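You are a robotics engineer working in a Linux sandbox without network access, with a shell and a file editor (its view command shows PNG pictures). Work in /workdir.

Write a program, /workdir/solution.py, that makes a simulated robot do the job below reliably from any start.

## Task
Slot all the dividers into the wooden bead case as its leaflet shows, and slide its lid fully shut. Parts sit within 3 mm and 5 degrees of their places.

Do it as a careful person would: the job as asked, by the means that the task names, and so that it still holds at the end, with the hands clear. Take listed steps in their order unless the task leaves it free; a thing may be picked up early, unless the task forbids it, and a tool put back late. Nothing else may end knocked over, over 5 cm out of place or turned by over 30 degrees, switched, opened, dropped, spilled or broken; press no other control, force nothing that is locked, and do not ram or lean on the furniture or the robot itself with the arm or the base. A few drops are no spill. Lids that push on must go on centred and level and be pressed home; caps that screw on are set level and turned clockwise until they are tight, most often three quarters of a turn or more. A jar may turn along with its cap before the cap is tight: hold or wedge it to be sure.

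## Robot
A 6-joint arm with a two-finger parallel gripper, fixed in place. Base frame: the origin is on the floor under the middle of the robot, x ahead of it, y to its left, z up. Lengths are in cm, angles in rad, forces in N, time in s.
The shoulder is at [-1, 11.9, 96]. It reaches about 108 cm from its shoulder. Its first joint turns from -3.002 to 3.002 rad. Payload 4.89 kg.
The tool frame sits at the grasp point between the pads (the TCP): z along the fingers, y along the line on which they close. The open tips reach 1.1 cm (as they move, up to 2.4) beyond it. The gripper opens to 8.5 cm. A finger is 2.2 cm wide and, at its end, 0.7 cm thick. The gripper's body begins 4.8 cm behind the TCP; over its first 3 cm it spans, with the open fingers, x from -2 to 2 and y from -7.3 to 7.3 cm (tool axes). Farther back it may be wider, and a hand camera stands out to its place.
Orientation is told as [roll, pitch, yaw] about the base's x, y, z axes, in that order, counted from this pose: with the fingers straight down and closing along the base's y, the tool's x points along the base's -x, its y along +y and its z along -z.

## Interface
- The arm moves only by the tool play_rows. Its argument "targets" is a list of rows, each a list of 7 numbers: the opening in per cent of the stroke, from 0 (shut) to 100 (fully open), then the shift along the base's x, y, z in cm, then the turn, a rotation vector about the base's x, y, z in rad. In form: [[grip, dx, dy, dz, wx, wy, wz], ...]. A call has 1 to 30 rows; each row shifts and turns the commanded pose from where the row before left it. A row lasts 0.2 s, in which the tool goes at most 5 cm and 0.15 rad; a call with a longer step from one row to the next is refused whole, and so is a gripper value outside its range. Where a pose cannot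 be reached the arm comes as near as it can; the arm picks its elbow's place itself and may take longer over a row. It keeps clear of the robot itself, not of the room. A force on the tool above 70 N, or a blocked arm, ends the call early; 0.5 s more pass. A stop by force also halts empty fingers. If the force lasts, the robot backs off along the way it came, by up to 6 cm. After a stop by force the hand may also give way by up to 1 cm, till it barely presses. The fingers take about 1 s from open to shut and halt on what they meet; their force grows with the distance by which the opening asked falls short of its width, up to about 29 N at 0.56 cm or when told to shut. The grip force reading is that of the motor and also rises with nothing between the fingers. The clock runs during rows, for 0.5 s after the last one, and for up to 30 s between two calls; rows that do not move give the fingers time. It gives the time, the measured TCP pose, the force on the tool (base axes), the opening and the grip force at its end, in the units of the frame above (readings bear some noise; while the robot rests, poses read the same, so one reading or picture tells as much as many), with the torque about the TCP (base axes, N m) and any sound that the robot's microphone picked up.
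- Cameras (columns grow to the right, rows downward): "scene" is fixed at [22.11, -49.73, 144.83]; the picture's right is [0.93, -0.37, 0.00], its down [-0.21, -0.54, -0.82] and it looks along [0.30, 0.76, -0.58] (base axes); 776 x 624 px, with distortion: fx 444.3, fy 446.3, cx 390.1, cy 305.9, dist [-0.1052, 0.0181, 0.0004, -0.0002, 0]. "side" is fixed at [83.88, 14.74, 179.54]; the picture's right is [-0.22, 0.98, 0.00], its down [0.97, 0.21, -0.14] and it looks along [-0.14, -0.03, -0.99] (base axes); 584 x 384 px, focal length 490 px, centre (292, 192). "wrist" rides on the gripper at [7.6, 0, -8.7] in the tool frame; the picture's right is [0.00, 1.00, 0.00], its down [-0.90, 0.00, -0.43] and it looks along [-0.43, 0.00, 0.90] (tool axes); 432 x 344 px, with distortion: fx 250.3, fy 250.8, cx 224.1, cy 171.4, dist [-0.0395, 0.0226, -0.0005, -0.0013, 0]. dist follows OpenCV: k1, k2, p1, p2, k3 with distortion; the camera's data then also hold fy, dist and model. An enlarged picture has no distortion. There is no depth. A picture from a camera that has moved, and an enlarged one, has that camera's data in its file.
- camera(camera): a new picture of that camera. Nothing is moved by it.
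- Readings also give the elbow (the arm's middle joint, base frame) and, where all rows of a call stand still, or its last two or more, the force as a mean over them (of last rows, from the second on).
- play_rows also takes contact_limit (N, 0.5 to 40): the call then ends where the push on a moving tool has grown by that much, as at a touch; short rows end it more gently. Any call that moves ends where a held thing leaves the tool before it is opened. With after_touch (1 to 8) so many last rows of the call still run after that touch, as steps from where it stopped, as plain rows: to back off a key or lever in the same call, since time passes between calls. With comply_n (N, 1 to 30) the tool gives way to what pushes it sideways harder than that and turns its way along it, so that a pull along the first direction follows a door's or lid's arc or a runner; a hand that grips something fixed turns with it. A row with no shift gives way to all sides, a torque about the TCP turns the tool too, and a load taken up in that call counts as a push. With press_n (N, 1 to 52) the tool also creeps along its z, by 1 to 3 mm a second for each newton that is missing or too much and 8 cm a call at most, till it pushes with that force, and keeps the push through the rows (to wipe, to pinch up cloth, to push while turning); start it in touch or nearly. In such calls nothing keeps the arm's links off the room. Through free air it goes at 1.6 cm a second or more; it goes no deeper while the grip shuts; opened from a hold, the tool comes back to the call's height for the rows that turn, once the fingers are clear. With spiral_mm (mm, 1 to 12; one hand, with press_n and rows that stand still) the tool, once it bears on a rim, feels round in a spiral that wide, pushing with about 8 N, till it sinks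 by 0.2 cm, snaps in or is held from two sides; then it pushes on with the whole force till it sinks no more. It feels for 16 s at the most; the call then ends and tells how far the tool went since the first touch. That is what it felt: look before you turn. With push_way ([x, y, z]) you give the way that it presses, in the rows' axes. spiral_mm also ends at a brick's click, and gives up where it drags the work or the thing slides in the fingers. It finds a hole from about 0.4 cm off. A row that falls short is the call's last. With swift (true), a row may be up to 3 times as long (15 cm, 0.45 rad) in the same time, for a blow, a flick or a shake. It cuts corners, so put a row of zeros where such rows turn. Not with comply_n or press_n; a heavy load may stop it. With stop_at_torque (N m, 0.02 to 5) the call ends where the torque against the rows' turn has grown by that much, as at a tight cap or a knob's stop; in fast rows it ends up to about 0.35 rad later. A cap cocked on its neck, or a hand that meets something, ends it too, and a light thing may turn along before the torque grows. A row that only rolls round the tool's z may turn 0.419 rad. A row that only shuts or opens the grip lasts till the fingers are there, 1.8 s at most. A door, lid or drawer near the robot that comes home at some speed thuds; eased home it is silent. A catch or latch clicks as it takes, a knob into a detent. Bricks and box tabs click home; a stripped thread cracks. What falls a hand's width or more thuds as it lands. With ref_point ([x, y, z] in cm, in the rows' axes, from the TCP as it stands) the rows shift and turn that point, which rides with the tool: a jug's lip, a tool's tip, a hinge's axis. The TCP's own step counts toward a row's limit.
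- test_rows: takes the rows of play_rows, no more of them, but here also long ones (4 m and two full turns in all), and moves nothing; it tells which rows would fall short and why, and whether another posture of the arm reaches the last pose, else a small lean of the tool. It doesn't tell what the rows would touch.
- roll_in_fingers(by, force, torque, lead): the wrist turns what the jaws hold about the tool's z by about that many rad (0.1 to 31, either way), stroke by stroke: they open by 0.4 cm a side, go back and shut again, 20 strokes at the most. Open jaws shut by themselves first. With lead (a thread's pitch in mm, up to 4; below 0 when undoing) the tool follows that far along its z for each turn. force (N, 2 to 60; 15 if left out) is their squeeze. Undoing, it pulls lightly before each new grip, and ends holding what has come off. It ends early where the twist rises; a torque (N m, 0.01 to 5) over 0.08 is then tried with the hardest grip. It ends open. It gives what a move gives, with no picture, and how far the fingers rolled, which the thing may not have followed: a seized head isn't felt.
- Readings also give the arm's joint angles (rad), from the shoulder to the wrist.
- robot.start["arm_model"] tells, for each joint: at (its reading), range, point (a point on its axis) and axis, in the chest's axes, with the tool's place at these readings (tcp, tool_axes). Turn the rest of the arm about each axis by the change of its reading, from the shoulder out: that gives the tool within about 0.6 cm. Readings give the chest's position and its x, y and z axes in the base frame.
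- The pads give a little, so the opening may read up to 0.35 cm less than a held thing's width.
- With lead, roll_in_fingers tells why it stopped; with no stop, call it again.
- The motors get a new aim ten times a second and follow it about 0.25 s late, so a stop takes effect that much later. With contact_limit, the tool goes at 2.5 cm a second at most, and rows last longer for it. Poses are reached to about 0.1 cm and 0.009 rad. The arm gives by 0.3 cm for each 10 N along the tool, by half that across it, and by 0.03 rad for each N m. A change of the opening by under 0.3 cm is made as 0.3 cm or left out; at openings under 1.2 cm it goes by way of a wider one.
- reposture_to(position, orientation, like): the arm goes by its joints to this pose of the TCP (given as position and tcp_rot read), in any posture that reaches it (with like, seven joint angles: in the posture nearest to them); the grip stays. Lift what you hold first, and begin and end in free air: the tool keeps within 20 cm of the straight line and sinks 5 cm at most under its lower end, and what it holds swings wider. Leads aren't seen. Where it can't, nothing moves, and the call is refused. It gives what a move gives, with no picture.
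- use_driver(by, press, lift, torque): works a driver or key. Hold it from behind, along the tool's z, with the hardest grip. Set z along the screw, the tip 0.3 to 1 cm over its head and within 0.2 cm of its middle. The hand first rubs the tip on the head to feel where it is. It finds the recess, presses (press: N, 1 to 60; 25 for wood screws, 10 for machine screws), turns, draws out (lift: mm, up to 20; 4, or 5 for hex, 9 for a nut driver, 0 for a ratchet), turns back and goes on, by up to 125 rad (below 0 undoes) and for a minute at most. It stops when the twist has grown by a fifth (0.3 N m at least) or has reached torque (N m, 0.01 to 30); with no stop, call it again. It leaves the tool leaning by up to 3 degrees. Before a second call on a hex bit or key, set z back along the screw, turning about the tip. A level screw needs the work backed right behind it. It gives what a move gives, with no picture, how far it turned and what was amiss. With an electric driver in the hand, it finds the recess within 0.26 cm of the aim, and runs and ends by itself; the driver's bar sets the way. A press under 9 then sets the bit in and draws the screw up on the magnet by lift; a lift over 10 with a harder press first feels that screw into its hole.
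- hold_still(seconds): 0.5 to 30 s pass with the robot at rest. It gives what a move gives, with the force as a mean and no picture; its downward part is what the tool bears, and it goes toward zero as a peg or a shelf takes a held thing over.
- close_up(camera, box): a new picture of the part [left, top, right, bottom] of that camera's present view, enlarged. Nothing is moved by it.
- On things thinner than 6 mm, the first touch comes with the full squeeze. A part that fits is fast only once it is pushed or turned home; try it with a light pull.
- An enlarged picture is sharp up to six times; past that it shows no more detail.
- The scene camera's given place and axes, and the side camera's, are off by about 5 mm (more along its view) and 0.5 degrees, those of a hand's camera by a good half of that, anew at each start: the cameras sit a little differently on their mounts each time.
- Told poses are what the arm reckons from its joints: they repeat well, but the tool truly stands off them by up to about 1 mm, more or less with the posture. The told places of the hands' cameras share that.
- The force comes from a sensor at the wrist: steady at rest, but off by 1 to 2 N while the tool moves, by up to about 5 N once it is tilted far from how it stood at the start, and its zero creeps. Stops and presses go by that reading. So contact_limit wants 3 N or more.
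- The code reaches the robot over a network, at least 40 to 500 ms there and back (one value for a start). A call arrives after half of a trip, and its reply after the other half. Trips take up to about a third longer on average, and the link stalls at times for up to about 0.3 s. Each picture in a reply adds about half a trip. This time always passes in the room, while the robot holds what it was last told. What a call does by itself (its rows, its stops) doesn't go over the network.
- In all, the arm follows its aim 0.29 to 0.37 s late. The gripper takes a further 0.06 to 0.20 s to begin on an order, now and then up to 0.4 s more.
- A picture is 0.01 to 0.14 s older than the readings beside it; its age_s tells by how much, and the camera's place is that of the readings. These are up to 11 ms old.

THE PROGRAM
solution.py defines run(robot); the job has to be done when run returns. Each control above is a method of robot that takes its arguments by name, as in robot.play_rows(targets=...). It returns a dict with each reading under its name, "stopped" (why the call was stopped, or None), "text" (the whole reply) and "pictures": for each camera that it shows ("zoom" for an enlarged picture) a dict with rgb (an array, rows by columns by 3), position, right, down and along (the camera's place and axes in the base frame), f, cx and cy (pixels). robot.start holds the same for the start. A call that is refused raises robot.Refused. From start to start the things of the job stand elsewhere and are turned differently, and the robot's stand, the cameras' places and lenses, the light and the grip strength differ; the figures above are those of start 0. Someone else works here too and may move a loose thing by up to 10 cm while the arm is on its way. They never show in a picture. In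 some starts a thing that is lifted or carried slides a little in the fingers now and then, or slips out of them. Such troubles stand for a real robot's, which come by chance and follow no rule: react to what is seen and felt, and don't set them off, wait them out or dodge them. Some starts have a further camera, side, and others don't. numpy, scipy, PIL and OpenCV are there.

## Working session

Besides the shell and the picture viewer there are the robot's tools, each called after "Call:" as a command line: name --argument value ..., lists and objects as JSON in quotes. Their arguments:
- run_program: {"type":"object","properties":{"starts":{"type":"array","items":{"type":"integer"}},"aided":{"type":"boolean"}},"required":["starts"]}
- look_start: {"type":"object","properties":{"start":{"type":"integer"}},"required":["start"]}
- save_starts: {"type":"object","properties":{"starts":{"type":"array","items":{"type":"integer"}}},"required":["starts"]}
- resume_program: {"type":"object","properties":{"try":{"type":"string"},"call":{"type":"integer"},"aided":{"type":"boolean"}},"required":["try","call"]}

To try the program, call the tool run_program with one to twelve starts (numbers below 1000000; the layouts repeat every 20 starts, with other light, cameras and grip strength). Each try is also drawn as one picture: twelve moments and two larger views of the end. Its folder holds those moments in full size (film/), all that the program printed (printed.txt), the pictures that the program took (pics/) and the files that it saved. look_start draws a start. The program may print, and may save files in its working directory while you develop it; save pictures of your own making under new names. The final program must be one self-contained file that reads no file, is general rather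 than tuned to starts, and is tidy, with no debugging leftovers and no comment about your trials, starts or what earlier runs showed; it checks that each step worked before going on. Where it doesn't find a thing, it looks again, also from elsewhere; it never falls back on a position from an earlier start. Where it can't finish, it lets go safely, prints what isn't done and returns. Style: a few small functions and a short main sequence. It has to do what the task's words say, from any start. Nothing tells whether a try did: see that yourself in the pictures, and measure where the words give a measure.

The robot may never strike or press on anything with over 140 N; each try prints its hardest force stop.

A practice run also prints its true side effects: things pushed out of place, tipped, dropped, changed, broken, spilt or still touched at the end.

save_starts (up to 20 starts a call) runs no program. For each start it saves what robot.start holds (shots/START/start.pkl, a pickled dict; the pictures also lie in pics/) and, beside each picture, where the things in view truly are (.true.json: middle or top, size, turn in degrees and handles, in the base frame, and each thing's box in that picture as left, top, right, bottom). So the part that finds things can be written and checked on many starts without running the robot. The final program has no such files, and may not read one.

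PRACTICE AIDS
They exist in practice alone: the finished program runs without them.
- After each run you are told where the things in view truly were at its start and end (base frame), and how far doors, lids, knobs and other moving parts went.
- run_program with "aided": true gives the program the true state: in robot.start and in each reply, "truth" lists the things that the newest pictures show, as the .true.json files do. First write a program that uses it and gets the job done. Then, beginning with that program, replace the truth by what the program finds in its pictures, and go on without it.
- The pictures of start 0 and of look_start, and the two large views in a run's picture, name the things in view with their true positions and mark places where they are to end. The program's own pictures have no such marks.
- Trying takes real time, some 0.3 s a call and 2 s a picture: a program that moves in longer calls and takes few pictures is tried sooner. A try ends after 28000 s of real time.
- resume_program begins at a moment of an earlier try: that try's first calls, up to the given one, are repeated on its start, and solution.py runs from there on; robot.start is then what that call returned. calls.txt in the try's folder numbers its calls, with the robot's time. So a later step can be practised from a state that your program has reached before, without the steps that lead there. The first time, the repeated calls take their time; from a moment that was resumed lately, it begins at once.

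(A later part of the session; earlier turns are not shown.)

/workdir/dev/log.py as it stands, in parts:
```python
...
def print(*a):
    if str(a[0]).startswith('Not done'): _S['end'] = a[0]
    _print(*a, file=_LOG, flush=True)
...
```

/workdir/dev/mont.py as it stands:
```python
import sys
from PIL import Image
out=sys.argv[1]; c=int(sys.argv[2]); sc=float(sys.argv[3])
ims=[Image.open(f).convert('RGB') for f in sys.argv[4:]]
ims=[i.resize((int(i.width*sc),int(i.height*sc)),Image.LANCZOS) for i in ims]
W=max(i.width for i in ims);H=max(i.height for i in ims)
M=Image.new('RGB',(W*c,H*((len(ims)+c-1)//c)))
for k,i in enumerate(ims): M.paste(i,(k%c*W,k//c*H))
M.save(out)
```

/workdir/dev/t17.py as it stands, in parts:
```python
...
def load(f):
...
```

```bash
cd /workdir && cat dev/vis.py; cat dev/inj_foot2.py; cat dev/log.py; cat dev/pic.py
```

```text
"""Slots the dividers into the bead case, the long ones first, and slides the lid shut.

Everything is found with the hand's camera. Sizes are in cm and poses are 4 x 4 matrices. A thing's frame lies in the
middle of its underside, with x along its length; the case has its low wall at -y.
"""
from collections import namedtuple
from contextlib import suppress
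from itertools import product

import cv2
import numpy as np
from numpy.linalg import inv, norm
from scipy.ndimage import gaussian_filter1d, label, map_coordinates
from scipy.spatial.transform import Rotation
from scipy.stats import qmc

Shape = namedtuple('Shape', 'name size material tint notches')
Fit = namedtuple('Fit', 'pose mount share counts error')
Pinch = namedtuple('Pinch', 'cost hand opening sink')


class Trouble(Exception):
    """A step didn't work out."""


# Poses

def frame(x=0., y=0., z=0., yaw=0., pitch=0., roll=0.):
    pose = np.eye(4)
    pose[:3, :3] = Rotation.from_euler('xyz', [roll, pitch, yaw]).as_matrix()
    pose[:3, 3] = x, y, z
    return pose


def carry(pose, points):
    return np.asarray(points, float) @ pose[:3, :3].T + pose[:3, 3]


def raised(pose, height):
    return frame(z=height) @ pose


def distance(pose, other):
    return norm((pose - other)[:3, 3])


def angles(pose):
    return Rotation.from_matrix(pose[:3, :3]).as_euler('xyz')[::-1]


def yaw_of(pose):
    return np.arctan2(pose[1, 0], pose[0, 0])


def wrap(angle, period=2 * np.pi):
    return (angle + period / 2) % period - period / 2


def turned_like(pose, way):
    """The same place, turned by half a turn if that brings its x nearer to this direction."""
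    return pose if pose[:3, 0] @ way >= 0 else pose @ frame(yaw=np.pi)


def outward(pose):
    """The level offset of a pose from the arm's first joint."""
    return np.r_[pose[:2, 3] - FIRST_JOINT, 0]


def radius(pose):
    return norm(outward(pose))


def azimuth(pose):
    return np.arctan2(*outward(pose)[1::-1])


# The kit

CASE = Shape('case', (19.8, 13.2, 4.2), 'wood', (1, -1, 0), ())
LONG = Shape('long divider', (17.9, 0.3, 2.8), 'teal', (-1, 0.5, 0.5), (-5.8, -2.9, 0, 2.9, 5.8))
SHORT = Shape('short divider', (11.9, 0.3, 2.8), 'orange', (1, -0.5, -0.5), (-1.9, 1.9))
HANDLE = Shape('lid', (4.8, 1.3, 1.6), 'wood', (1, -0.5, -0.5), ())
FLOOR, RIBS, LEDGE = 0.4, 3.2, 3.35     # tops of the case's floor, of the ribs between its slots and of its low wall
RACK_FLOOR, COMBS = 0.6, 1.6            # tops of the rack's floor and of its combs
RACK_PLAY = 3                           # how far the rack may be left from its place
SHEET = 0.3                             # thickness of the lid
HANDLE_ON_LID = frame(0, -4.0, SHEET)
SHUT = -4.3                             # y of the shut lid's handle in the case
LEAFLET_HEIGHT, LEAFLET_LEAN = 30, 0.2
SLOTS = ([(LONG, frame(0, y, FLOOR)) for y in (1.9, -1.9)] +
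         [(SHORT, frame(x, 0, FLOOR, np.pi / 2)) for x in (-5.8, 5.8, -2.9, 2.9, 0)])

# The robot

FIRST_JOINT = 6, 0
REACH = 90.7                    # from the first joint, with the fingers straight down at the table
TIP = 2.38                      # shut fingertips below the TCP
STROKE = 8.52
AJAR = 15                       # opening, in per cent, that passes over a divider
CLEAR = 10.5                    # height of the TCP at which a divider passes over the case
GRIP = {LONG: frame(1.45, 0, -3.0), SHORT: frame(0.4, 0, -3.0), HANDLE: frame(0, 0, -TIP - 0.3)}
HAND_OUTLINE = [(x, side * y, 7) for x, y in ((-10, 2), (-2, 7), (2, 7), (6, 2)) for side in (1, -1)]
WRIST_OUTLINE = [(-4.2, y, 19) for y in (-18, -12, -6)]    # from the TCP, with x along the arm

LEVEL = 2, 2, 0, 0.1, 0, 0              # slack of a fit for a thing that stands level at a known height
PINCHED = 0.5, 0.03, 0, 0.0015, 0, 0    # and for one between the pads
HALF_TURN = np.radians(np.arange(0, 180, 4))


# Pictures and maps

def table_colour(rgb):
    rgb = cv2.blur(rgb.astype(np.float32), (5, 5)).reshape(-1, 3) + 2
    rgb = rgb[(rgb[:, 1] > 50) & (rgb[:, 2] < rgb[:, 1])]
    green = rgb[:, 1] / (rgb[:, 0] + rgb[:, 2] / 2)
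    return np.median(rgb[green > np.percentile(green, 82)], axis=0)


def classes(rgb):
    """Masks of the materials, in colours that are scaled so that the table is grey. The clear lid shows as haze."""
    red, blue = (np.log((rgb[..., i] + 2) / (rgb[..., 1] + 2)) for i in (0, 2))
    lit = rgb.max(axis=-1) > 25
    table = lit & (abs(red - 0.02) < 0.11) & (abs(blue) < 0.13)
    return {'table': table,
            'background': table | (lit & (red > 0) & (blue > -0.05)),
            'white': lit & (red > 0.13) & (red < 0.34) & (blue > 0.03),
            'wood': lit & (red > 0.27) & (red < 0.58) & (blue < -0.12) & (blue > -0.62),
            'haze': np.clip(blue, -0.02, 0.08) * 12 * (abs(red) < 0.13),
            'faint teal': np.clip((-red - 0.1) / 0.3, 0, 1),
            'faint orange': np.clip((red - 0.45) / 0.25, 0, 1) * (blue < -0.25),
            'teal': (red < -0.3) * np.clip(rgb @ LONG.tint / 40, 0, 1),
            'orange': ((red > 0.54) & (blue < -0.3)) * np.clip(rgb @ SHORT.tint / 100, 0, 1)}


class View:
    """A picture of the hand's camera, with the pose of the hand that took it."""

    def __init__(self, picture, hand, white, mount):
        self.rgb = picture['rgb'] * (100 / white)
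        self.hand, self.mount = hand, mount
        self.told = np.eye(4)
        self.told[:3] = np.transpose([picture[k] for k in ('right', 'down', 'along', 'position')])
        self.focal = np.array([picture['f'], picture.get('fy', picture['f'])])
        self.centre = np.array([picture['cx'], picture['cy']])
        self.dist = np.zeros(5) if picture.get('dist') is None else picture['dist']

    @property
    def camera(self):
        return self.told @ self.mount

    def pixels(self, points, camera=None):
        local = carry(inv(self.camera if camera is None else camera), points)
        x, y = (local[..., i] / np.maximum(local[..., 2], 0.1) for i in (0, 1))
        k1, k2, p1, p2, k3 = self.dist
        r = np.minimum(x * x + y * y, 2)
        gain = 1 + r * (k1 + r * (k2 + r * k3))
        bent = (x * gain + 2 * p1 * x * y + p2 * (r + 2 * x * x), y * gain + 2 * p2 * x * y + p1 * (r + 2 * y * y))
        return np.stack(bent, axis=-1) * self.focal + self.centre

    def shows(self, pixels):
        """Which pixels lie in the picture and clear of the nearly shut fingers."""
        x, y = np.moveaxis((pixels - self.centre) / self.focal, -1, 0)
        fingers = (y > 0.05) & (abs(x + 0.03) < np.maximum(0.25, 1.75 * (y - 0.15)))
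        return ((pixels >= 1) & (pixels <= np.array(self.rgb.shape[1::-1]) - 2)).all(axis=-1) & ~fingers

    def colours(self, pixels):
        where = [pixels[..., 1] - 0.5, pixels[..., 0] - 0.5]
        return np.stack([map_coordinates(self.rgb[..., i], where, order=1, mode='nearest') for i in range(3)], axis=-1)

    def plan(self, points):
        """The materials at these points of the room; nothing is set where they don't show."""
        pixels = self.pixels(points)
        seen = self.shows(pixels)
        return {name: 1. * mask * seen for name, mask in dict(classes(self.colours(pixels)), seen=True).items()}

    def evidence(self, shape, known):
        """A picture that is positive where the thing's colour shows and no known thing accounts for it,
        and negative where another colour shows."""
        covered = np.zeros(self.rgb.shape[:2], np.uint8)
        box = np.array(list(product((-0.5, 0.5), (-0.5, 0.5), (0, 1)))) * np.add(shape.size, (0.4, 0.4, 0.1))
        for pose in known:
            corners = self.pixels(carry(pose, box)).clip(-9999, 9999).astype(np.int32)
            cv2.fillConvexPoly(covered, cv2.convexHull(corners), 1)
        shown = self.shows(np.dstack(np.indices(covered.shape)[::-1]))
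        colour = np.interp(classes(self.rgb)[shape.material], (0.2, 0.4), (-0.7, 1))
        return np.float32(np.minimum(colour, 1 - covered) * shown)

    def sample(self, image, points):
        return cv2.remap(image, np.float32(self.pixels(points) - 0.5), None, cv2.INTER_LINEAR)


def grid(centre, z, half, cell):
    steps = np.arange(-round(half / cell), round(half / cell) + 1) * cell
    return np.stack(np.broadcast_arrays(centre[0] + steps[:, None], centre[1] + steps, z), axis=-1)


def patch(half_x, half_y):
    """Points that cover a level rectangle."""
    return np.mgrid[-1:1:29j, -1:1:15j, :1].reshape(3, -1).T * (half_x, half_y, 0)


def block(half_x, half_y, hole=(0, 0), at=(0, 0)):
    """The zone of a rectangle, with or without a hole."""
    def zone(x, y):
        x, y = abs(x - at[0]), abs(y - at[1])
        return (x <= half_x) & (y <= half_y) & ~((x < hole[0]) & (y < hole[1]))
    return zone


def within(points, pose, half_x, half_y):
    local = carry(inv(pose), points)
    return block(half_x, half_y)(local[..., 0], local[..., 1])


def opened(mask, size):
    return cv2.morphologyEx(mask.astype(np.uint8), cv2.MORPH_OPEN, np.ones((size, size))) > 0


def closed(mask, size):
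    return cv2.morphologyEx(mask.astype(np.uint8), cv2.MORPH_CLOSE, np.ones((size, size))) > 0


def large_parts(mask, area):
    labels = label(mask)[0]
    return mask & (np.bincount(labels.ravel())[labels] > area)


def search(points, layers, yaws, reach):
    """Best level poses for a pattern, as (score, pose). A layer is a map and the zone it is averaged on."""
    cell = points[1, 0, 0] - points[0, 0, 0]
    around = grid((0, 0), 0, reach, cell)
    best, turn = np.full(points.shape[:2], -np.inf), np.zeros(points.shape[:2])
    for yaw in yaws:
        local = carry(frame(yaw=-yaw), around)
        score = 0
        for image, zone in layers:
            kernel = np.float32(zone(local[..., 0], local[..., 1]))
            score += cv2.filter2D(np.float32(image), -1, kernel / kernel.sum(), borderType=cv2.BORDER_CONSTANT)
        turn[score > best] = yaw
        best = np.maximum(best, score)
    peaks = np.argwhere(best >= cv2.dilate(best, np.ones((2 * round(2 / cell) + 1,) * 2)))
    peaks = sorted(map(tuple, peaks), key=lambda at: -best[at])[:12]
    return [(best[at], frame(*points[at], turn[at])) for at in peaks]


# Measuring a thing in pictures

def outline(shape, eye):
    """Points on the outline of a box as seen from eye, with directions along and out of it."""
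    size = np.array(shape.size)
    ends = np.array([[-0.5, -0.5, 0], [0.5, 0.5, 1]]) * size
    facing = [eye < ends[0], eye > ends[1]]
    found = []
    for (along, a, b), i, j in product(((0, 1, 2), (1, 2, 0), (2, 0, 1)), (0, 1), (0, 1)):
        if facing[i][a] != facing[j][b]:
            count, margin = int(np.clip(size[along] / 0.25, 6, 50)), min(0.3, size[along] / 3)
            edge = np.zeros((3, count, 3))
            edge[0, :, along] = np.linspace(ends[0, along] + margin, ends[1, along] - margin, count)
            edge[0, :, a], edge[0, :, b] = ends[i, a], ends[j, b]
            edge[1, :, along], edge[2, :, a], edge[2, :, b] = 1, 2 * i - 1, 2 * j - 1
            found.append(edge)
    points, along, out = np.concatenate(found, axis=1)
    if shape is CASE:
        low = points[:, 1] < -5.6
        points[low, 2] = np.minimum(points[low, 2], LEDGE)
    return points, along, out


def find_edges(view, shape, pose, mount, reach):
    """For each point of the outline: the pixel where the thing's colour ends, and whether there is one."""
    camera = view.told @ mount
    points, along, out = outline(shape, carry(inv(pose), camera[:3, 3]))
    at, ahead, beside = (view.pixels(carry(pose, points + 0.05 * d), camera) for d in (0, along, out))
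    normal = (ahead - at)[:, ::-1] * (1, -1)
    normal *= (np.sign(np.sum(normal * (beside - at), axis=1)) / (norm(normal, axis=1) + 1e-9))[:, None]
    span = max(3., reach * view.focal[0] / distance(camera, pose))
    steps = np.arange(-span - 3, span + 3.1, 0.5)
    track = at[:, None] + steps[:, None] * normal[:, None]
    rgb = view.colours(track)
    fall = -gaussian_filter1d(rgb @ shape.tint, 1.6, axis=1, order=1) * view.shows(track)
    if shape is CASE:
        fall *= np.roll(classes(rgb)['background'], -6, axis=1)
    rows, peak = np.arange(len(at)), 6 + np.argmax((fall * (1 - 0.3 * abs(steps) / span))[:, 6:-6], axis=1)
    before, top, after = (fall[rows, peak + k] for k in (-1, 0, 1))
    shift = steps[peak] + 0.25 * np.clip((before - after) / np.minimum(before - 2 * top + after, -1e-6), -1, 1)
    shown = view.shows(at - 3 * normal) & view.shows(at + 3 * normal)
    return points[shown], along[shown], normal[shown], (at + shift[:, None] * normal)[shown], (top > 1.5)[shown]


def fit(views, shape, pose, slack, reaches, mount_slack=(0,) * 6):
    """Lay the thing's outline on its edges in the views, looking for them within each of the reaches in turn.
    slack tells how far x, y, z, yaw, pitch and roll may be off; mount_slack tells the same for the camera."""
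    slack = np.r_[slack, mount_slack]
    free = slack > 0

    def unpack(values):
        full = np.zeros(12)
        full[free] = values * slack[free]
        return pose @ frame(*full[:6]), views[0].mount @ frame(*full[6:])

    def misses(values):
        placed, mount = unpack(values)
        return np.concatenate([np.sum((view.pixels(carry(placed, points), view.told @ mount) - edge) * normal, axis=1)
                               + 99 * ~sharp for view, (points, _, normal, edge, sharp) in zip(views, edges)])

    values = np.zeros(free.sum())
    for reach in reaches:
        edges = [find_edges(view, shape, *unpack(values), reach) for view in views]
        sharp = np.concatenate([e[4] for e in edges])
        miss = misses(values)
        slope = np.stack([(misses(values + 0.01 * step) - miss) / 0.01 for step in np.eye(len(values))], axis=1)
        change = np.zeros(len(values))
        for scale in np.geomspace(30 * reach, 0.3 + 2 * reach, 8):
            weighted = slope.T * sharp / (1 + ((miss + slope @ change) / scale) ** 2)
            change = -np.linalg.solve(weighted @ slope + np.eye(len(values)), weighted @ miss + values)
        values = values + change
    off = abs(misses(values))
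    good = off < 1
    counts = np.concatenate([e[1] for e in edges])[good].sum(axis=0)
    return Fit(*unpack(values), good.sum() / max(len(good), 1), counts, np.mean(np.minimum(np.r_[off, 1], 1) ** 2))


def best_of(fits):
    return min(fits, key=lambda found: found.error)


def fit_lengthwise(view, shape, pose, slack):
    """Slide a thing along itself to where its colour ends in the view, and there lay it on its outline."""
    x = np.arange(-2.5, 2.5, 0.05) - shape.size[0] / 2
    eye = carry(inv(pose), view.camera[:3, 3])
    pixels = view.pixels(carry(pose, np.c_[x, 0 * x, shape.size[2] * (x < eye[0])]))
    shown = pixels[:, 1] >= min(1, pixels[-19, 1])
    colour = np.log(view.colours(pixels[shown]) + 5) @ shape.tint
    end = np.argmax(np.cumsum(0.8 * np.median(colour[-15:]) - colour))
    shift = x[shown][end] + shape.size[0] / 2
    return fit([view], shape, pose @ frame(shift if end else min(shift, 0)), slack, (0.3, 0.15))


def locate(views, shape, known, rough, table):
    """The pose of the middle of a thing that lies anyhow: where it covers the most of its colour in all views.
    A divider that seems to lean up from the table is taken to lie flat, if that covers nearly as much."""
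    size = np.array(shape.size)
    body = (qmc.Halton(3, scramble=False).random(100) - 0.5) * (size + 0.08)
    images = [view.evidence(shape, known) for view in views]
    random = np.random.default_rng(0)

    def cover(guesses):
        turns = Rotation.from_euler('xyz', guesses[:, :2:-1]).as_matrix()
        points = body @ turns.transpose(0, 2, 1) + guesses[:, None, :3]
        total = np.minimum(guesses[:, 2] - abs(turns[:, 2]) @ size / 2 - table + 0.1, 0) * 0.02
        for view, image in zip(views, images):
            ray = guesses[:, :3] - view.camera[:3, 3]
            area = abs(np.einsum('ni,nij->nj', ray, turns)) @ (size.prod() / size) / norm(ray, axis=1) ** 3
            total += area * view.sample(image, points).mean(axis=1)
        return total

    def climb(near, height, roll, slack):
        mean, spread = np.array([*near[:2, 3], table + height, yaw_of(near), 0, roll]), np.diag(slack) ** 2
        for _ in range(16):
            guesses = random.multivariate_normal(mean, spread, 300)
            best = guesses[np.argsort(-cover(guesses))[:30]]
            spread = 0.3 * spread + 0.7 * (best - mean).T @ (best - mean) / len(best)
            mean = best.mean(axis=0)
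        return cover(mean[None])[0], frame(*mean[:5], wrap(mean[5], np.pi))

    starts = product((1, 3.5), (0.3, np.pi / 2, -0.3))
    score, pose = max((climb(rough, *start, (1, 1, 1, 0.1, 0.15, 0.35)) for start in starts), key=lambda top: top[0])
    if shape is not HANDLE and abs(pose[2, 2]) > 0.2 and pose[2, 3] - abs(pose[2, :3]) @ size / 2 < table + 0.4:
        flat_score, flat = climb(pose, size[1] / 2, np.pi / 2, (1, 1, 0, 0.1, 0, 0))
        return flat if flat_score > 0.86 * score else pose
    return pose


def notch_contrast(views, shape, pose, heights):
    """How far the divider's colour fades at its notches, at these heights over the pose."""
    shifts = np.arange(-0.4, 0.41, 0.05)
    shift, notch, height, side = np.meshgrid(shifts, shape.notches, heights, (-0.5, 0, 0.5), indexing='ij')
    points = carry(pose, np.stack([shift + notch + side, 0 * shift, height], axis=-1))
    strength = np.maximum([view.colours(view.pixels(points)) @ shape.tint for view in views], 5)
    fade = 1 - strength[..., 1] / strength[..., ::2].min(axis=-1)
    return np.clip(fade, 0, 1).mean(axis=(0, 2, 3)).max()
_td = take_divider
_when = [int(_rng.integers(0, 2)), 2]
def take_divider(bench, shape):
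    r = _td(bench, shape); arm = bench.arm
    if len(bench.seated) in _when:
        _when.remove(len(bench.seated))
        ys = [y for y in np.arange(-15, 22, 1.) if bench.foot(y) < bench.back + 5 and radius(frame(bench.foot(y) - 3, y)) < REACH + 1
              and not within(np.array([[bench.foot(y) - 4, y + d, 0] for d in (-7, 0, 7)]), bench.case, 11, 8).any()
              and not within(np.array([[bench.foot(y) - 4, y + d, 0] for d in (-7, 0, 7)]), bench.rack, 7, 12).any()]
        if not ys: print('NO PLACE'); return r
        y = _rng.choice(ys)
        tips = bench.facing(bench.above((bench.foot(y) - _rng.uniform(2.5, 4), y), 5, np.pi / 2 + _rng.uniform(-0.15, 0.15)))
        hand = frame(*tips[:3, 3], pitch=-0.55) @ frame(z=TIP, yaw=yaw_of(tips))
        bench.travel(hand @ frame(z=8)); arm.move(hand, step=1, contact_limit=5); arm.fingers(20); arm.go(arm.aim @ frame(z=7))
        raise Trouble('injected')
    return r
SLOTS = SLOTS[:4]
def shut_lid(bench): pass


# ---- development instrumentation ----
import functools, traceback, pickle
_LOG = open('log.txt', 'w'); _print = print; _NOTES = []; _S = dict(drop=0, n=0, stray=0); _INJECT = {}
_rng = np.random.default_rng()
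def print(*a):
    if str(a[0]).startswith('Not done'): _S['end'] = a[0]
    _print(*a, file=_LOG, flush=True)
class _Spy:
    def __init__(s, r): s.r = r; s.start = r.start; s.Refused = r.Refused; s.n = 0; s.last = r.start; s.truth = []; _S['spy'] = s
    def __getattr__(s, name):
        def call(**kw):
            s.n += 1
            skip = _S.pop('skip', 0)
            if name == 'play_rows' and _S['drop'] and not skip:
                j = min(_S['drop'], len(kw['targets'])); _S['drop'] = 0
                rows = [list(r) for r in kw['targets'][:j]]
                for r in rows[-3:]: r[0] = _S.get('open', 12)
                s.r.play_rows(targets=rows); s.n += 1
                r = dict(s.r.play_rows(targets=[[0, 0, 0, 0, 0, 0, 0]])); r['stopped'] = f'INJECTED in row {j}: the held thing left the tool'
            else: r = getattr(s.r, name)(**kw)
            if 'position' in r:
                s.last = r
                extra = [l for l in r['text'].split('\n') if not l.startswith(('t:', 'position', 'tcp_rot', 'ft_', 'wrist_t', 'finger_', 'grasp_', 'joint', 'elbow', 'chest', 'mean force', 'stopped in row'))]
                print(f"  {s.n} t{r['t']} n{len(kw.get('targets', []))}", r['position'], r['tcp_rot'], 'F', r['ft_force'], 'gap', r['finger_gap'], (r['stopped'] or '')[:50], *extra)
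            else:
                msg = ''; s.truth = r.get('truth', [])
                for t in s.truth:
                    k = t['name']
                    if k in ('long divider', 'short divider', 'sliding lid'):
                        h = frame(*s.last['position'], *s.last['tcp_rot'][::-1]); loc = carry(inv(h), t['centre'])
                        if np.linalg.norm(loc) < 7 and s.last['finger_gap'] < 1.5 and (abs(loc[1]) < 0.7 or 'lid' in k): msg += f" HELD {k} {loc.round(2).tolist()} yaw {t['yaw']} tilt {t['tilt']}"
                    if k == 'wooden bead case': msg += f" CASE {t['centre'][:2]} {t['yaw']} {t['tilt']}"
                    if k not in ('long divider', 'short divider', 'sliding lid', 'wooden bead case'):
                        now = np.r_[t['centre'], t['yaw'] / 5, t.get('tilt', 0) / 5]; old = _S.setdefault('T' + k, (now, s.n))
                        if np.abs(now - old[0]).max() > 0.12: print('MOVED', k, (now - old[0]).round(2).tolist(), 'since', old[1])
                        _S['T' + k] = (now, s.n)
                print(f'  {s.n} {name}', msg)
            return r
        return call
def _p(T): return f'{T[:3,3].round(2).tolist()} {np.degrees(angles(T)).round(1).tolist()}'
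_fit = fit
def fit(views, shape, pose, slack, *a, **k):
    f = _fit(views, shape, pose, slack, *a, **k)
    d = inv(pose) @ f.pose
    print(f'    fit {shape.name} {_p(f.pose)} d {_p(d)} share {f.share:.2f} n {f.counts.astype(int).tolist()} err {f.error:.3f}' + (f' mount {_p(f.mount)}' if len(views) > 2 else ''))
    return f
_search = search
def search(*a, **k):
    r = _search(*a, **k); print('    search', [(round(float(s), 2), p[:2, 3].round(1).tolist(), round(np.degrees(yaw_of(p)))) for s, p in r[:3]]); return r
_locate = locate
def locate(views, shape, known, rough, table):
    r = _locate(views, shape, known, rough, table); _S['stray'] += 1
    ts = [t for t in _S['spy'].truth if shape.name in t['name']]
    t = min(ts, key=lambda t: np.linalg.norm(np.array(t['centre']) - r[:3, 3]), default=None)
    print('LOCATE', _S['stray'], shape.name, _p(r), 'TRUE', t and (t['centre'], t['yaw'], t['tilt']))
    pickle.dump(dict(views=[vars(v) for v in views], shape=shape.name, known=known, rough=rough, table=table, pose=r, truth=_S['spy'].truth, case=_S['bench'].case, dividers=[(s.name, p) for s, p in _S['bench'].dividers()]), open(f"stray{_S['stray']:02d}.pkl", 'wb'))
    return r
_nc = notch_contrast
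def notch_contrast(views, shape, pose, heights):
    r = _nc(views, shape, pose, heights); print('NOTCH', shape.name, heights, round(r, 2)); return r
def _trace(name):
    f = globals()[name]
    def g(*a, **k):
        if isinstance(a[0], Bench): _S['bench'] = a[0]
        print('>', name, *[x.name for x in a if hasattr(x, 'tint')])
        try: r = f(*a, **k)
        except Trouble as e:
            if not hasattr(e, 'told'): e.told = 1; print('! TROUBLE in', name, e); _NOTES.append(str(e)[:60])
            raise
        if isinstance(r, np.ndarray) and r.shape == (4, 4): print('<', name, _p(r))
        if name == 'find_handle': print('HANDLE', _p(inv(a[0].case) @ r))
        if isinstance(r, float): print('<', name, round(r, 2))
        if name in _INJECT and _rng.random() < _INJECT[name]:
            _S['drop'] = int(_rng.integers(4, 17)); _S['open'] = 26 if name == 'take_handle' else 12
            if name == 'take_handle': _INJECT[name] *= 0.7; _S['skip'] = 1
        return r
    globals()[name] = g
for _n in ('true_up sight_rack fill_slot press_home find_handle calibrate find_case find_rack take_divider slot_in shut_lid take_handle enter_lid push_lid make_room stand_up set_down drag_case sight_handle drag_loose shove pick_up find_loose return_rack sight_empty_rack').split():
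    if _n in globals(): _trace(_n)
_run = run
def run(robot):
    try: _run(_Spy(robot))
    except Trouble as e: _print('ENDED', e); print('ENDED', e)
    except Exception: print(traceback.format_exc()); _print(traceback.format_exc()[-300:])
    else: _print(_S.get('end', 'FINISHED')); print(_S.get('end', 'FINISHED'))
    _print(len(_NOTES), 'troubles')
_ih = in_hand
def in_hand(arm, view, shape, held):
    r = _ih(arm, view, shape, held)
    if shape is HANDLE: print('INHAND', (r - held)[:3, 3].round(3).tolist())
    return r
import sys,glob
def pic(run,call):
    cams=[int(l.split()[0]) for l in open(run+'/calls.txt') if l.split()[-1]=='camera']
    fs=sorted((f for f in glob.glob(run+'/pics/*_wrist.png') if not f.split('/')[-1].startswith('000')),key=lambda f:int(f.split('/')[-1].split('_')[0]))
    return fs[cams.index(call)] if len(fs)==len(cams) else (len(fs),len(cams))
if __name__=='__main__':
    print(*[pic('runs/'+a.split(':')[0],int(a.split(':')[1])) for a in sys.argv[1:]])
```

```bash
cd /workdir && grep -n "LOCATE 3 " runs/043_start288/log.txt; awk '/LOCATE 3 /{f=1} f{print; n++} n>22{exit}' runs/043_start288/log.txt | cut -c1-230; echo ...; awk '/LOCATE 10 /{f=1} f{print; n++} n>14{exit}' runs/043_start288/log.txt | cut -c1-230; echo ...; tail -70 runs/043_start288/log.txt | cut -c1-230; ls runs/043_start288 | head -50
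```

```text
132:LOCATE 3 long divider [74.38, 5.89, 74.5] [84.2, -1.6, -82.6] TRUE ([74.3, 5.9, 74.1], -96.0, 90)
LOCATE 3 long divider [74.38, 5.89, 74.5] [84.2, -1.6, -82.6] TRUE ([74.3, 5.9, 74.1], -96.0, 90)
  79 t229.3 n5 [74.42, 5.84, 81.16] [0.007, 0.004, 1.471] F [0.7, -0.7, 0.2] gap 3.79 
  80 t231.3 n30 [74.37, 5.85, 80.36] [0.007, 0.005, 1.471] F [0.5, -0.7, 0.8] gap 3.79 stopped in row 7: the force on the tool changed by
  81 t232.4 n1 [74.38, 5.85, 80.37] [0.007, 0.005, 1.473] F [0.6, -0.7, 1.0] gap 3.79 
! TROUBLE in pick_up the fingers missed the long divider
  82 t234.3 n5 [74.44, 5.85, 84.57] [-0.007, 0.0, 1.473] F [0.2, -0.3, 0.7] gap 3.79 
Trying again: the fingers missed the long divider
> fill_slot long divider
> pick_up long divider
> find_loose long divider
  83 t239.6 n22 [74.48, 5.83, 99.06] [-0.009, 0.002, 0.004] F [0.2, -0.5, 0.3] gap 3.79 
MOVED case leaflet [0.3, 0.0, 0.0, 0.0, 0.0] since 78
  84 camera  CASE [60.2, -4.8] -11.0 0
    fit case [60.3, -4.61, 74.01] [-11.7, 0.0, 0.0] d [0.0, 0.01, 0.0] [0.1, 0.0, 0.0] share 0.90 n [42, 41, 14] err 0.229
    search [(1.85, [74.2, 5.8], 84), (0.0, [73.9, -15.5], 96), (0.0, [74.8, -19.1], 76)]
  85 t246.5 n21 [74.95, 6.78, 95.05] [-0.003, -0.002, 1.464] F [0.2, -0.5, 0.0] gap 3.79 
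  86 camera  CASE [60.2, -4.8] -11.0 0
  87 t248.5 n4 [64.48, 8.82, 95.05] [-0.007, -0.002, 1.464] F [0.1, -0.2, 1.0] gap 3.79 
  88 camera  CASE [60.2, -4.8] -11.0 0
  89 t250.3 n3 [74.42, 7.82, 95.08] [-0.003, -0.002, 1.464] F [0.6, -0.1, 0.3] gap 3.79 
  90 camera  CASE [60.2, -4.8] -11.0 0
    search [(0.93, [64.4, 17.3], 80), (0.89, [56.0, 19.4], 82), (0.85, [58.9, 18.6], 82)]
    search [(0.8, [55.5, 18.6], 80), (0.4, [71.5, 12.4], 78), (0.35, [63.6, 14.8], 78)]
...
LOCATE 10 long divider [74.26, 3.39, 74.16] [83.9, 0.0, -90.0] TRUE ([74.1, 3.3, 74.1], -95.0, 90)
  167 t590.6 n5 [74.56, 6.42, 81.06] [0.0, 0.0, 1.461] F [0.5, -0.8, 0.0] gap 3.79 
  168 t593.6 n30 [74.58, 6.37, 79.25] [-0.002, 0.0, 1.461] F [0.9, -1.0, 1.0] gap 3.79 stopped in row 12: the force on the tool changed b
  169 t594.8 n1 [74.59, 6.37, 79.28] [-0.002, 0.0, 1.461] F [0.7, -0.9, 0.8] gap 3.79 
! TROUBLE in pick_up the fingers missed the long divider
  170 t596.9 n6 [74.6, 6.37, 84.51] [-0.002, 0.0, 1.461] F [0.5, -0.6, 0.3] gap 3.79 
Trying again: the fingers missed the long divider
> fill_slot long divider
> pick_up long divider
> find_loose long divider
  171 t602.2 n22 [74.6, 6.42, 99.06] [-0.004, 0.0, 0.0] F [-0.2, -0.7, 0.2] gap 3.79 
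MOVED case leaflet [0.1, 0.0, 0.0, -0.2, 0.0] since 166
  172 camera  CASE [60.2, -4.8] -11.0 0
    fit case [60.27, -4.59, 74.01] [-11.7, 0.0, 0.0] d [-0.12, -0.02, 0.0] [0.1, 0.0, 0.0] share 0.92 n [40, 42, 16] err 0.146
    search [(1.83, [74.0, 3.7], 84), (0.0, [74.0, -20.3], 84), (0.0, [73.1, -23.6], 100)]
...
  564 t1788.5 n1 [65.25, -7.53, 81.6] [0.004, -0.002, 1.301] F [0.8, -0.2, 1.0] gap 0.29 
  565 t1789.6 n1 [65.25, -7.51, 81.6] [0.004, -0.002, 1.301] F [0.8, -0.1, 1.0] gap 0.29 
  566 t1790.7 n1 [65.25, -7.51, 81.59] [0.005, 0.007, 1.302] F [1.2, 0.2, 1.0] gap 0.29 
  567 t1791.8 n1 [65.38, -7.47, 81.56] [0.005, 0.007, 1.302] F [0.8, -0.4, 0.8] gap 0.29 
  568 t1792.8 n1 [65.37, -7.48, 81.57] [0.005, 0.007, 1.302] F [0.7, -0.5, 1.0] gap 0.29 
  569 t1795.9 n11 [65.38, -7.47, 79.99] [0.0, 0.012, 1.302] F [1.0, -0.3, 2.2] gap 0.29 stopped in row 11: the force on the tool changed b
! TROUBLE in slot_in the short divider has caught on top of its slots
  570 t1797.8 n5 [65.28, -7.5, 84.48] [0.002, -0.008, 1.302] F [0.8, -1.2, 0.2] gap 0.29 
Trying again: the short divider has caught on top of its slots
> slot_in short divider
  571 t1799.2 n2 [65.26, -7.52, 84.36] [0.002, -0.008, 1.302] F [0.7, -1.3, 0.6] gap 0.29 
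  572 camera  CASE [59.7, -5.7] -15.0 0 HELD short divider [-0.01, 0.06, -1.36] yaw -106.0 tilt 0
    fit case [59.86, -5.52, 74.01] [-15.7, 0.0, 0.0] d [0.03, -0.01, 0.0] [-0.2, 0.0, 0.0] share 0.80 n [49, 32, 16] err 0.330
> true_up short divider
  573 t1802.3 n7 [54.65, -1.03, 83.54] [0.0, 0.004, 0.517] F [1.6, -2.2, 0.8] gap 0.29 
  574 t1805.0 n12 [54.7, -1.05, 80.99] [-0.002, -0.005, 0.52] F [1.1, -1.1, 2.5] gap 0.29 stopped in row 10: the force on the tool changed b
  575 camera  CASE [59.7, -5.7] -15.0 0 HELD short divider [-0.12, 0.01, -1.39] yaw -150.0 tilt 0
    fit short divider [54.72, -0.95, 78.21] [29.7, -0.0, -0.1] d [-0.05, 0.03, 0.0] [-0.0, 0.0, 0.0] share 0.98 n [24, 6, 21] err 0.158
  576 t1806.6 n2 [54.7, -1.03, 81.99] [-0.002, -0.003, 0.52] F [1.0, -0.6, 0.4] gap 0.29 
< true_up [0.05, 0.08, -2.78] [-0.1, 0.3, 0.0]
  577 camera  CASE [59.7, -5.7] -15.0 0 HELD short divider [-0.13, -0.01, -1.39] yaw -150.0 tilt 0
    fit short divider [54.72, -0.95, 79.21] [29.7, 0.1, -0.1] d [-0.05, -0.02, 0.0] [-0.0, 0.0, -0.0] share 1.00 n [24, 6, 22] err 0.145
NOTCH short divider [2.6999999999999997] 0.0
  578 t1809.3 n7 [65.49, -7.18, 83.43] [0.003, -0.005, 1.292] F [0.7, -0.4, 0.6] gap 0.29 
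  579 t1811.2 n5 [65.49, -7.18, 81.56] [0.005, -0.003, 1.29] F [0.7, -0.8, 1.1] gap 0.29 
  580 camera  CASE [59.7, -5.7] -15.0 0 HELD short divider [-0.05, 0.07, -1.36] yaw -106.0 tilt 0
    fit short divider [65.58, -6.65, 78.78] [73.8, 0.1, 0.3] d [0.13, -0.04, -0.0] [0.0, 0.0, -0.0] share 0.88 n [22, 6, 16] err 0.313
    fit case [59.82, -5.5, 74.01] [-15.4, 0.0, 0.0] d [-0.05, 0.01, 0.0] [0.3, 0.0, 0.0] share 0.97 n [55, 22, 16] err 0.166
  581 t1812.8 n1 [65.28, -7.56, 81.57] [0.005, -0.003, 1.299] F [1.1, -0.5, 1.2] gap 0.29 
  582 t1815.8 n11 [65.32, -7.55, 79.92] [0.004, 0.001, 1.298] F [1.1, -0.3, 0.9] gap 0.29 stopped in row 11: the force on the tool changed b
! TROUBLE in slot_in the short divider has caught on top of its slots
  583 t1817.7 n5 [65.3, -7.53, 84.6] [0.002, 0.001, 1.298] F [0.8, -1.4, 0.2] gap 0.29 
Trying again: the short divider has caught on top of its slots
> slot_in short divider
  584 t1819.1 n2 [65.26, -7.43, 84.47] [0.002, 0.0, 1.298] F [1.0, -1.4, 0.2] gap 0.29 
  585 camera  CASE [59.7, -5.7] -15.0 0 HELD short divider [-0.08, 0.04, -1.37] yaw -106.0 tilt 1
    fit case [59.86, -5.48, 74.01] [-15.6, 0.0, 0.0] d [0.03, 0.04, 0.0] [-0.2, 0.0, 0.0] share 0.75 n [43, 32, 16] err 0.398
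> true_up short divider
  586 t1822.0 n7 [54.65, -0.98, 83.66] [0.003, -0.007, 0.517] F [0.7, -1.3, -0.1] gap 0.29 
  587 t1824.8 n12 [54.71, -1.01, 80.99] [-0.005, -0.019, 0.516] F [0.8, -0.7, 2.3] gap 0.29 stopped in row 10: the force on the tool changed b
  588 camera  CASE [59.7, -5.7] -15.0 0 HELD short divider [-0.12, 0.07, -1.39] yaw -150.0 tilt 0
    fit short divider [54.76, -0.94, 78.21] [29.5, 0.0, -0.3] d [-0.07, -0.03, 0.0] [0.0, 0.0, 0.0] share 1.00 n [24, 6, 22] err 0.153
  589 t1826.5 n2 [54.72, -1.02, 81.96] [-0.002, -0.009, 0.517] F [0.8, -1.7, 0.6] gap 0.29 
< true_up [0.03, 0.05, -2.78] [-0.1, 1.1, 0.0]
  590 camera  CASE [59.7, -5.7] -15.0 0 HELD short divider [-0.16, -0.01, -1.36] yaw -150.0 tilt 1
    fit short divider [54.75, -0.93, 79.18] [29.5, 0.6, -0.1] d [-0.09, 0.02, 0.0] [-0.0, 0.0, -0.0] share 0.98 n [23, 6, 22] err 0.149
NOTCH short divider [2.6999999999999997] 0.0
  591 t1829.3 n8 [65.51, -7.11, 83.43] [0.007, -0.005, 1.3] F [0.4, -1.5, 0.5] gap 0.29 
  592 t1831.2 n5 [65.48, -7.07, 81.56] [0.007, -0.005, 1.299] F [1.2, -1.6, 0.6] gap 0.29 
  593 camera  CASE [59.7, -5.7] -15.0 0 HELD short divider [-0.06, 0.06, -1.36] yaw -106.0 tilt 1
    fit short divider [65.59, -6.48, 78.77] [74.4, 0.8, 0.4] d [0.05, -0.02, 0.0] [0.0, 0.0, 0.0] share 0.90 n [20, 6, 17] err 0.263
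    fit case [59.83, -5.5, 74.01] [-15.5, 0.0, 0.0] d [-0.03, -0.03, 0.0] [0.1, 0.0, 0.0] share 0.86 n [45, 23, 15] err 0.254
  594 t1832.7 n1 [65.28, -7.68, 81.59] [0.007, -0.005, 1.299] F [0.4, -0.3, 0.1] gap 0.29 
  595 camera  CASE [59.7, -5.7] -15.0 0 HELD short divider [-0.05, 0.06, -1.39] yaw -106.0 tilt 1
    fit short divider [65.27, -7.53, 78.81] [74.3, 0.8, 0.4] d [-0.0, -0.0, 0.0] [-0.0, 0.0, -0.0] share 0.90 n [24, 1, 22] err 0.183
    fit case [59.84, -5.53, 74.01] [-15.5, 0.0, 0.0] d [0.02, -0.03, 0.0] [0.0, 0.0, 0.0] share 0.99 n [56, 22, 16] err 0.110
  596 t1834.2 n1 [65.39, -7.24, 81.55] [0.007, -0.005, 1.3] F [0.6, -1.5, 0.2] gap 0.29 
  597 t1835.3 n1 [65.38, -7.26, 81.55] [0.005, -0.014, 1.298] F [0.8, -1.5, 0.1] gap 0.29 
  598 t1838.4 n11 [65.41, -7.24, 79.43] [0.005, -0.014, 1.298] F [1.2, -1.3, 1.4] gap 0.29 
  599 t1842.3 n15 [65.41, -7.28, 77.17] [0.004, -0.019, 1.3] F [0.9, -0.8, 1.1] gap 0.29 stopped in row 15: the force on the tool changed b
  600 t1844.2 n1 [65.37, -7.27, 77.14] [-0.002, -0.017, 1.3] F [1.0, -1.1, 1.0] gap 1.27 
  601 t1845.9 n4 [65.39, -7.27, 80.68] [-0.002, -0.017, 1.3] F [0.4, -0.4, -0.5] gap 1.27 
> press_home short divider
  602 t1847.7 n1 [65.23, -6.93, 80.7] [-0.006, 0.002, 1.3] F [1.0, -1.3, 1.1] gap 0.0 
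  603 t1848.8 n1 [65.22, -6.94, 80.69] [-0.006, 0.002, 1.3] F [0.7, -1.1, 1.1] gap 0.0 
  604 t1851.3 n8 [65.24, -6.93, 79.58] [-0.006, 0.0, 1.3] F [0.9, -1.2, 2.5] gap 0.0 stopped in row 8: the force on the tool changed by
  605 t1852.4 n1 [65.24, -6.94, 80.52] [-0.006, 0.002, 1.3] F [0.3, -1.1, 0.0] gap 0.0 
< press_home -0.01
> return_rack
FINISHED
calls.txt
film
film.png
log.txt
pics
printed.txt
solution.py
stray01.pkl
stray02.pkl
stray03.pkl
stray04.pkl
stray05.pkl
stray06.pkl
stray07.pkl
stray08.pkl
stray09.pkl
stray10.pkl
stray11.pkl
stray12.pkl
stray13.pkl
stray14.pkl
stray15.pkl
stray16.pkl
stray17.pkl
stray18.pkl
stray19.pkl
stray20.pkl
stray21.pkl
stray22.pkl
stray23.pkl
stray24.pkl
stray25.pkl
stray26.pkl
stray27.pkl
stray28.pkl
```

```bash
cd /workdir && python3 dev/mont.py /tmp/m.png 3 1.0 $(python3 dev/pic.py 043_start288:84 043_start288:86 043_start288:90) && grep -n "MOVED" runs/043_start288/log.txt | head -30; cat runs/043_start288/printed.txt | head -20; python3 - <<'E'
import json,glob
for f in sorted(glob.glob('/workdir/shots/8/pics/*scene*.true.json')):
    for t in json.load(open(f)):
        print(t)
E
```

```text
93:MOVED case leaflet [0.3, 0.0, 0.0, -0.2, 0.0] since 51
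143:MOVED case leaflet [0.3, 0.0, 0.0, 0.0, 0.0] since 78
311:MOVED case leaflet [0.1, 0.0, 0.0, -0.2, 0.0] since 166
361:MOVED case leaflet [0.2, 0.0, 0.0, 0.0, 0.0] since 192
435:MOVED case leaflet [0.3, 0.0, 0.0, 0.0, 0.0] since 230
687:MOVED divider rack [0.0, 0.0, 0.0, -0.2, 0.0] since 376
FINISHED
33 troubles
time_s
things
```

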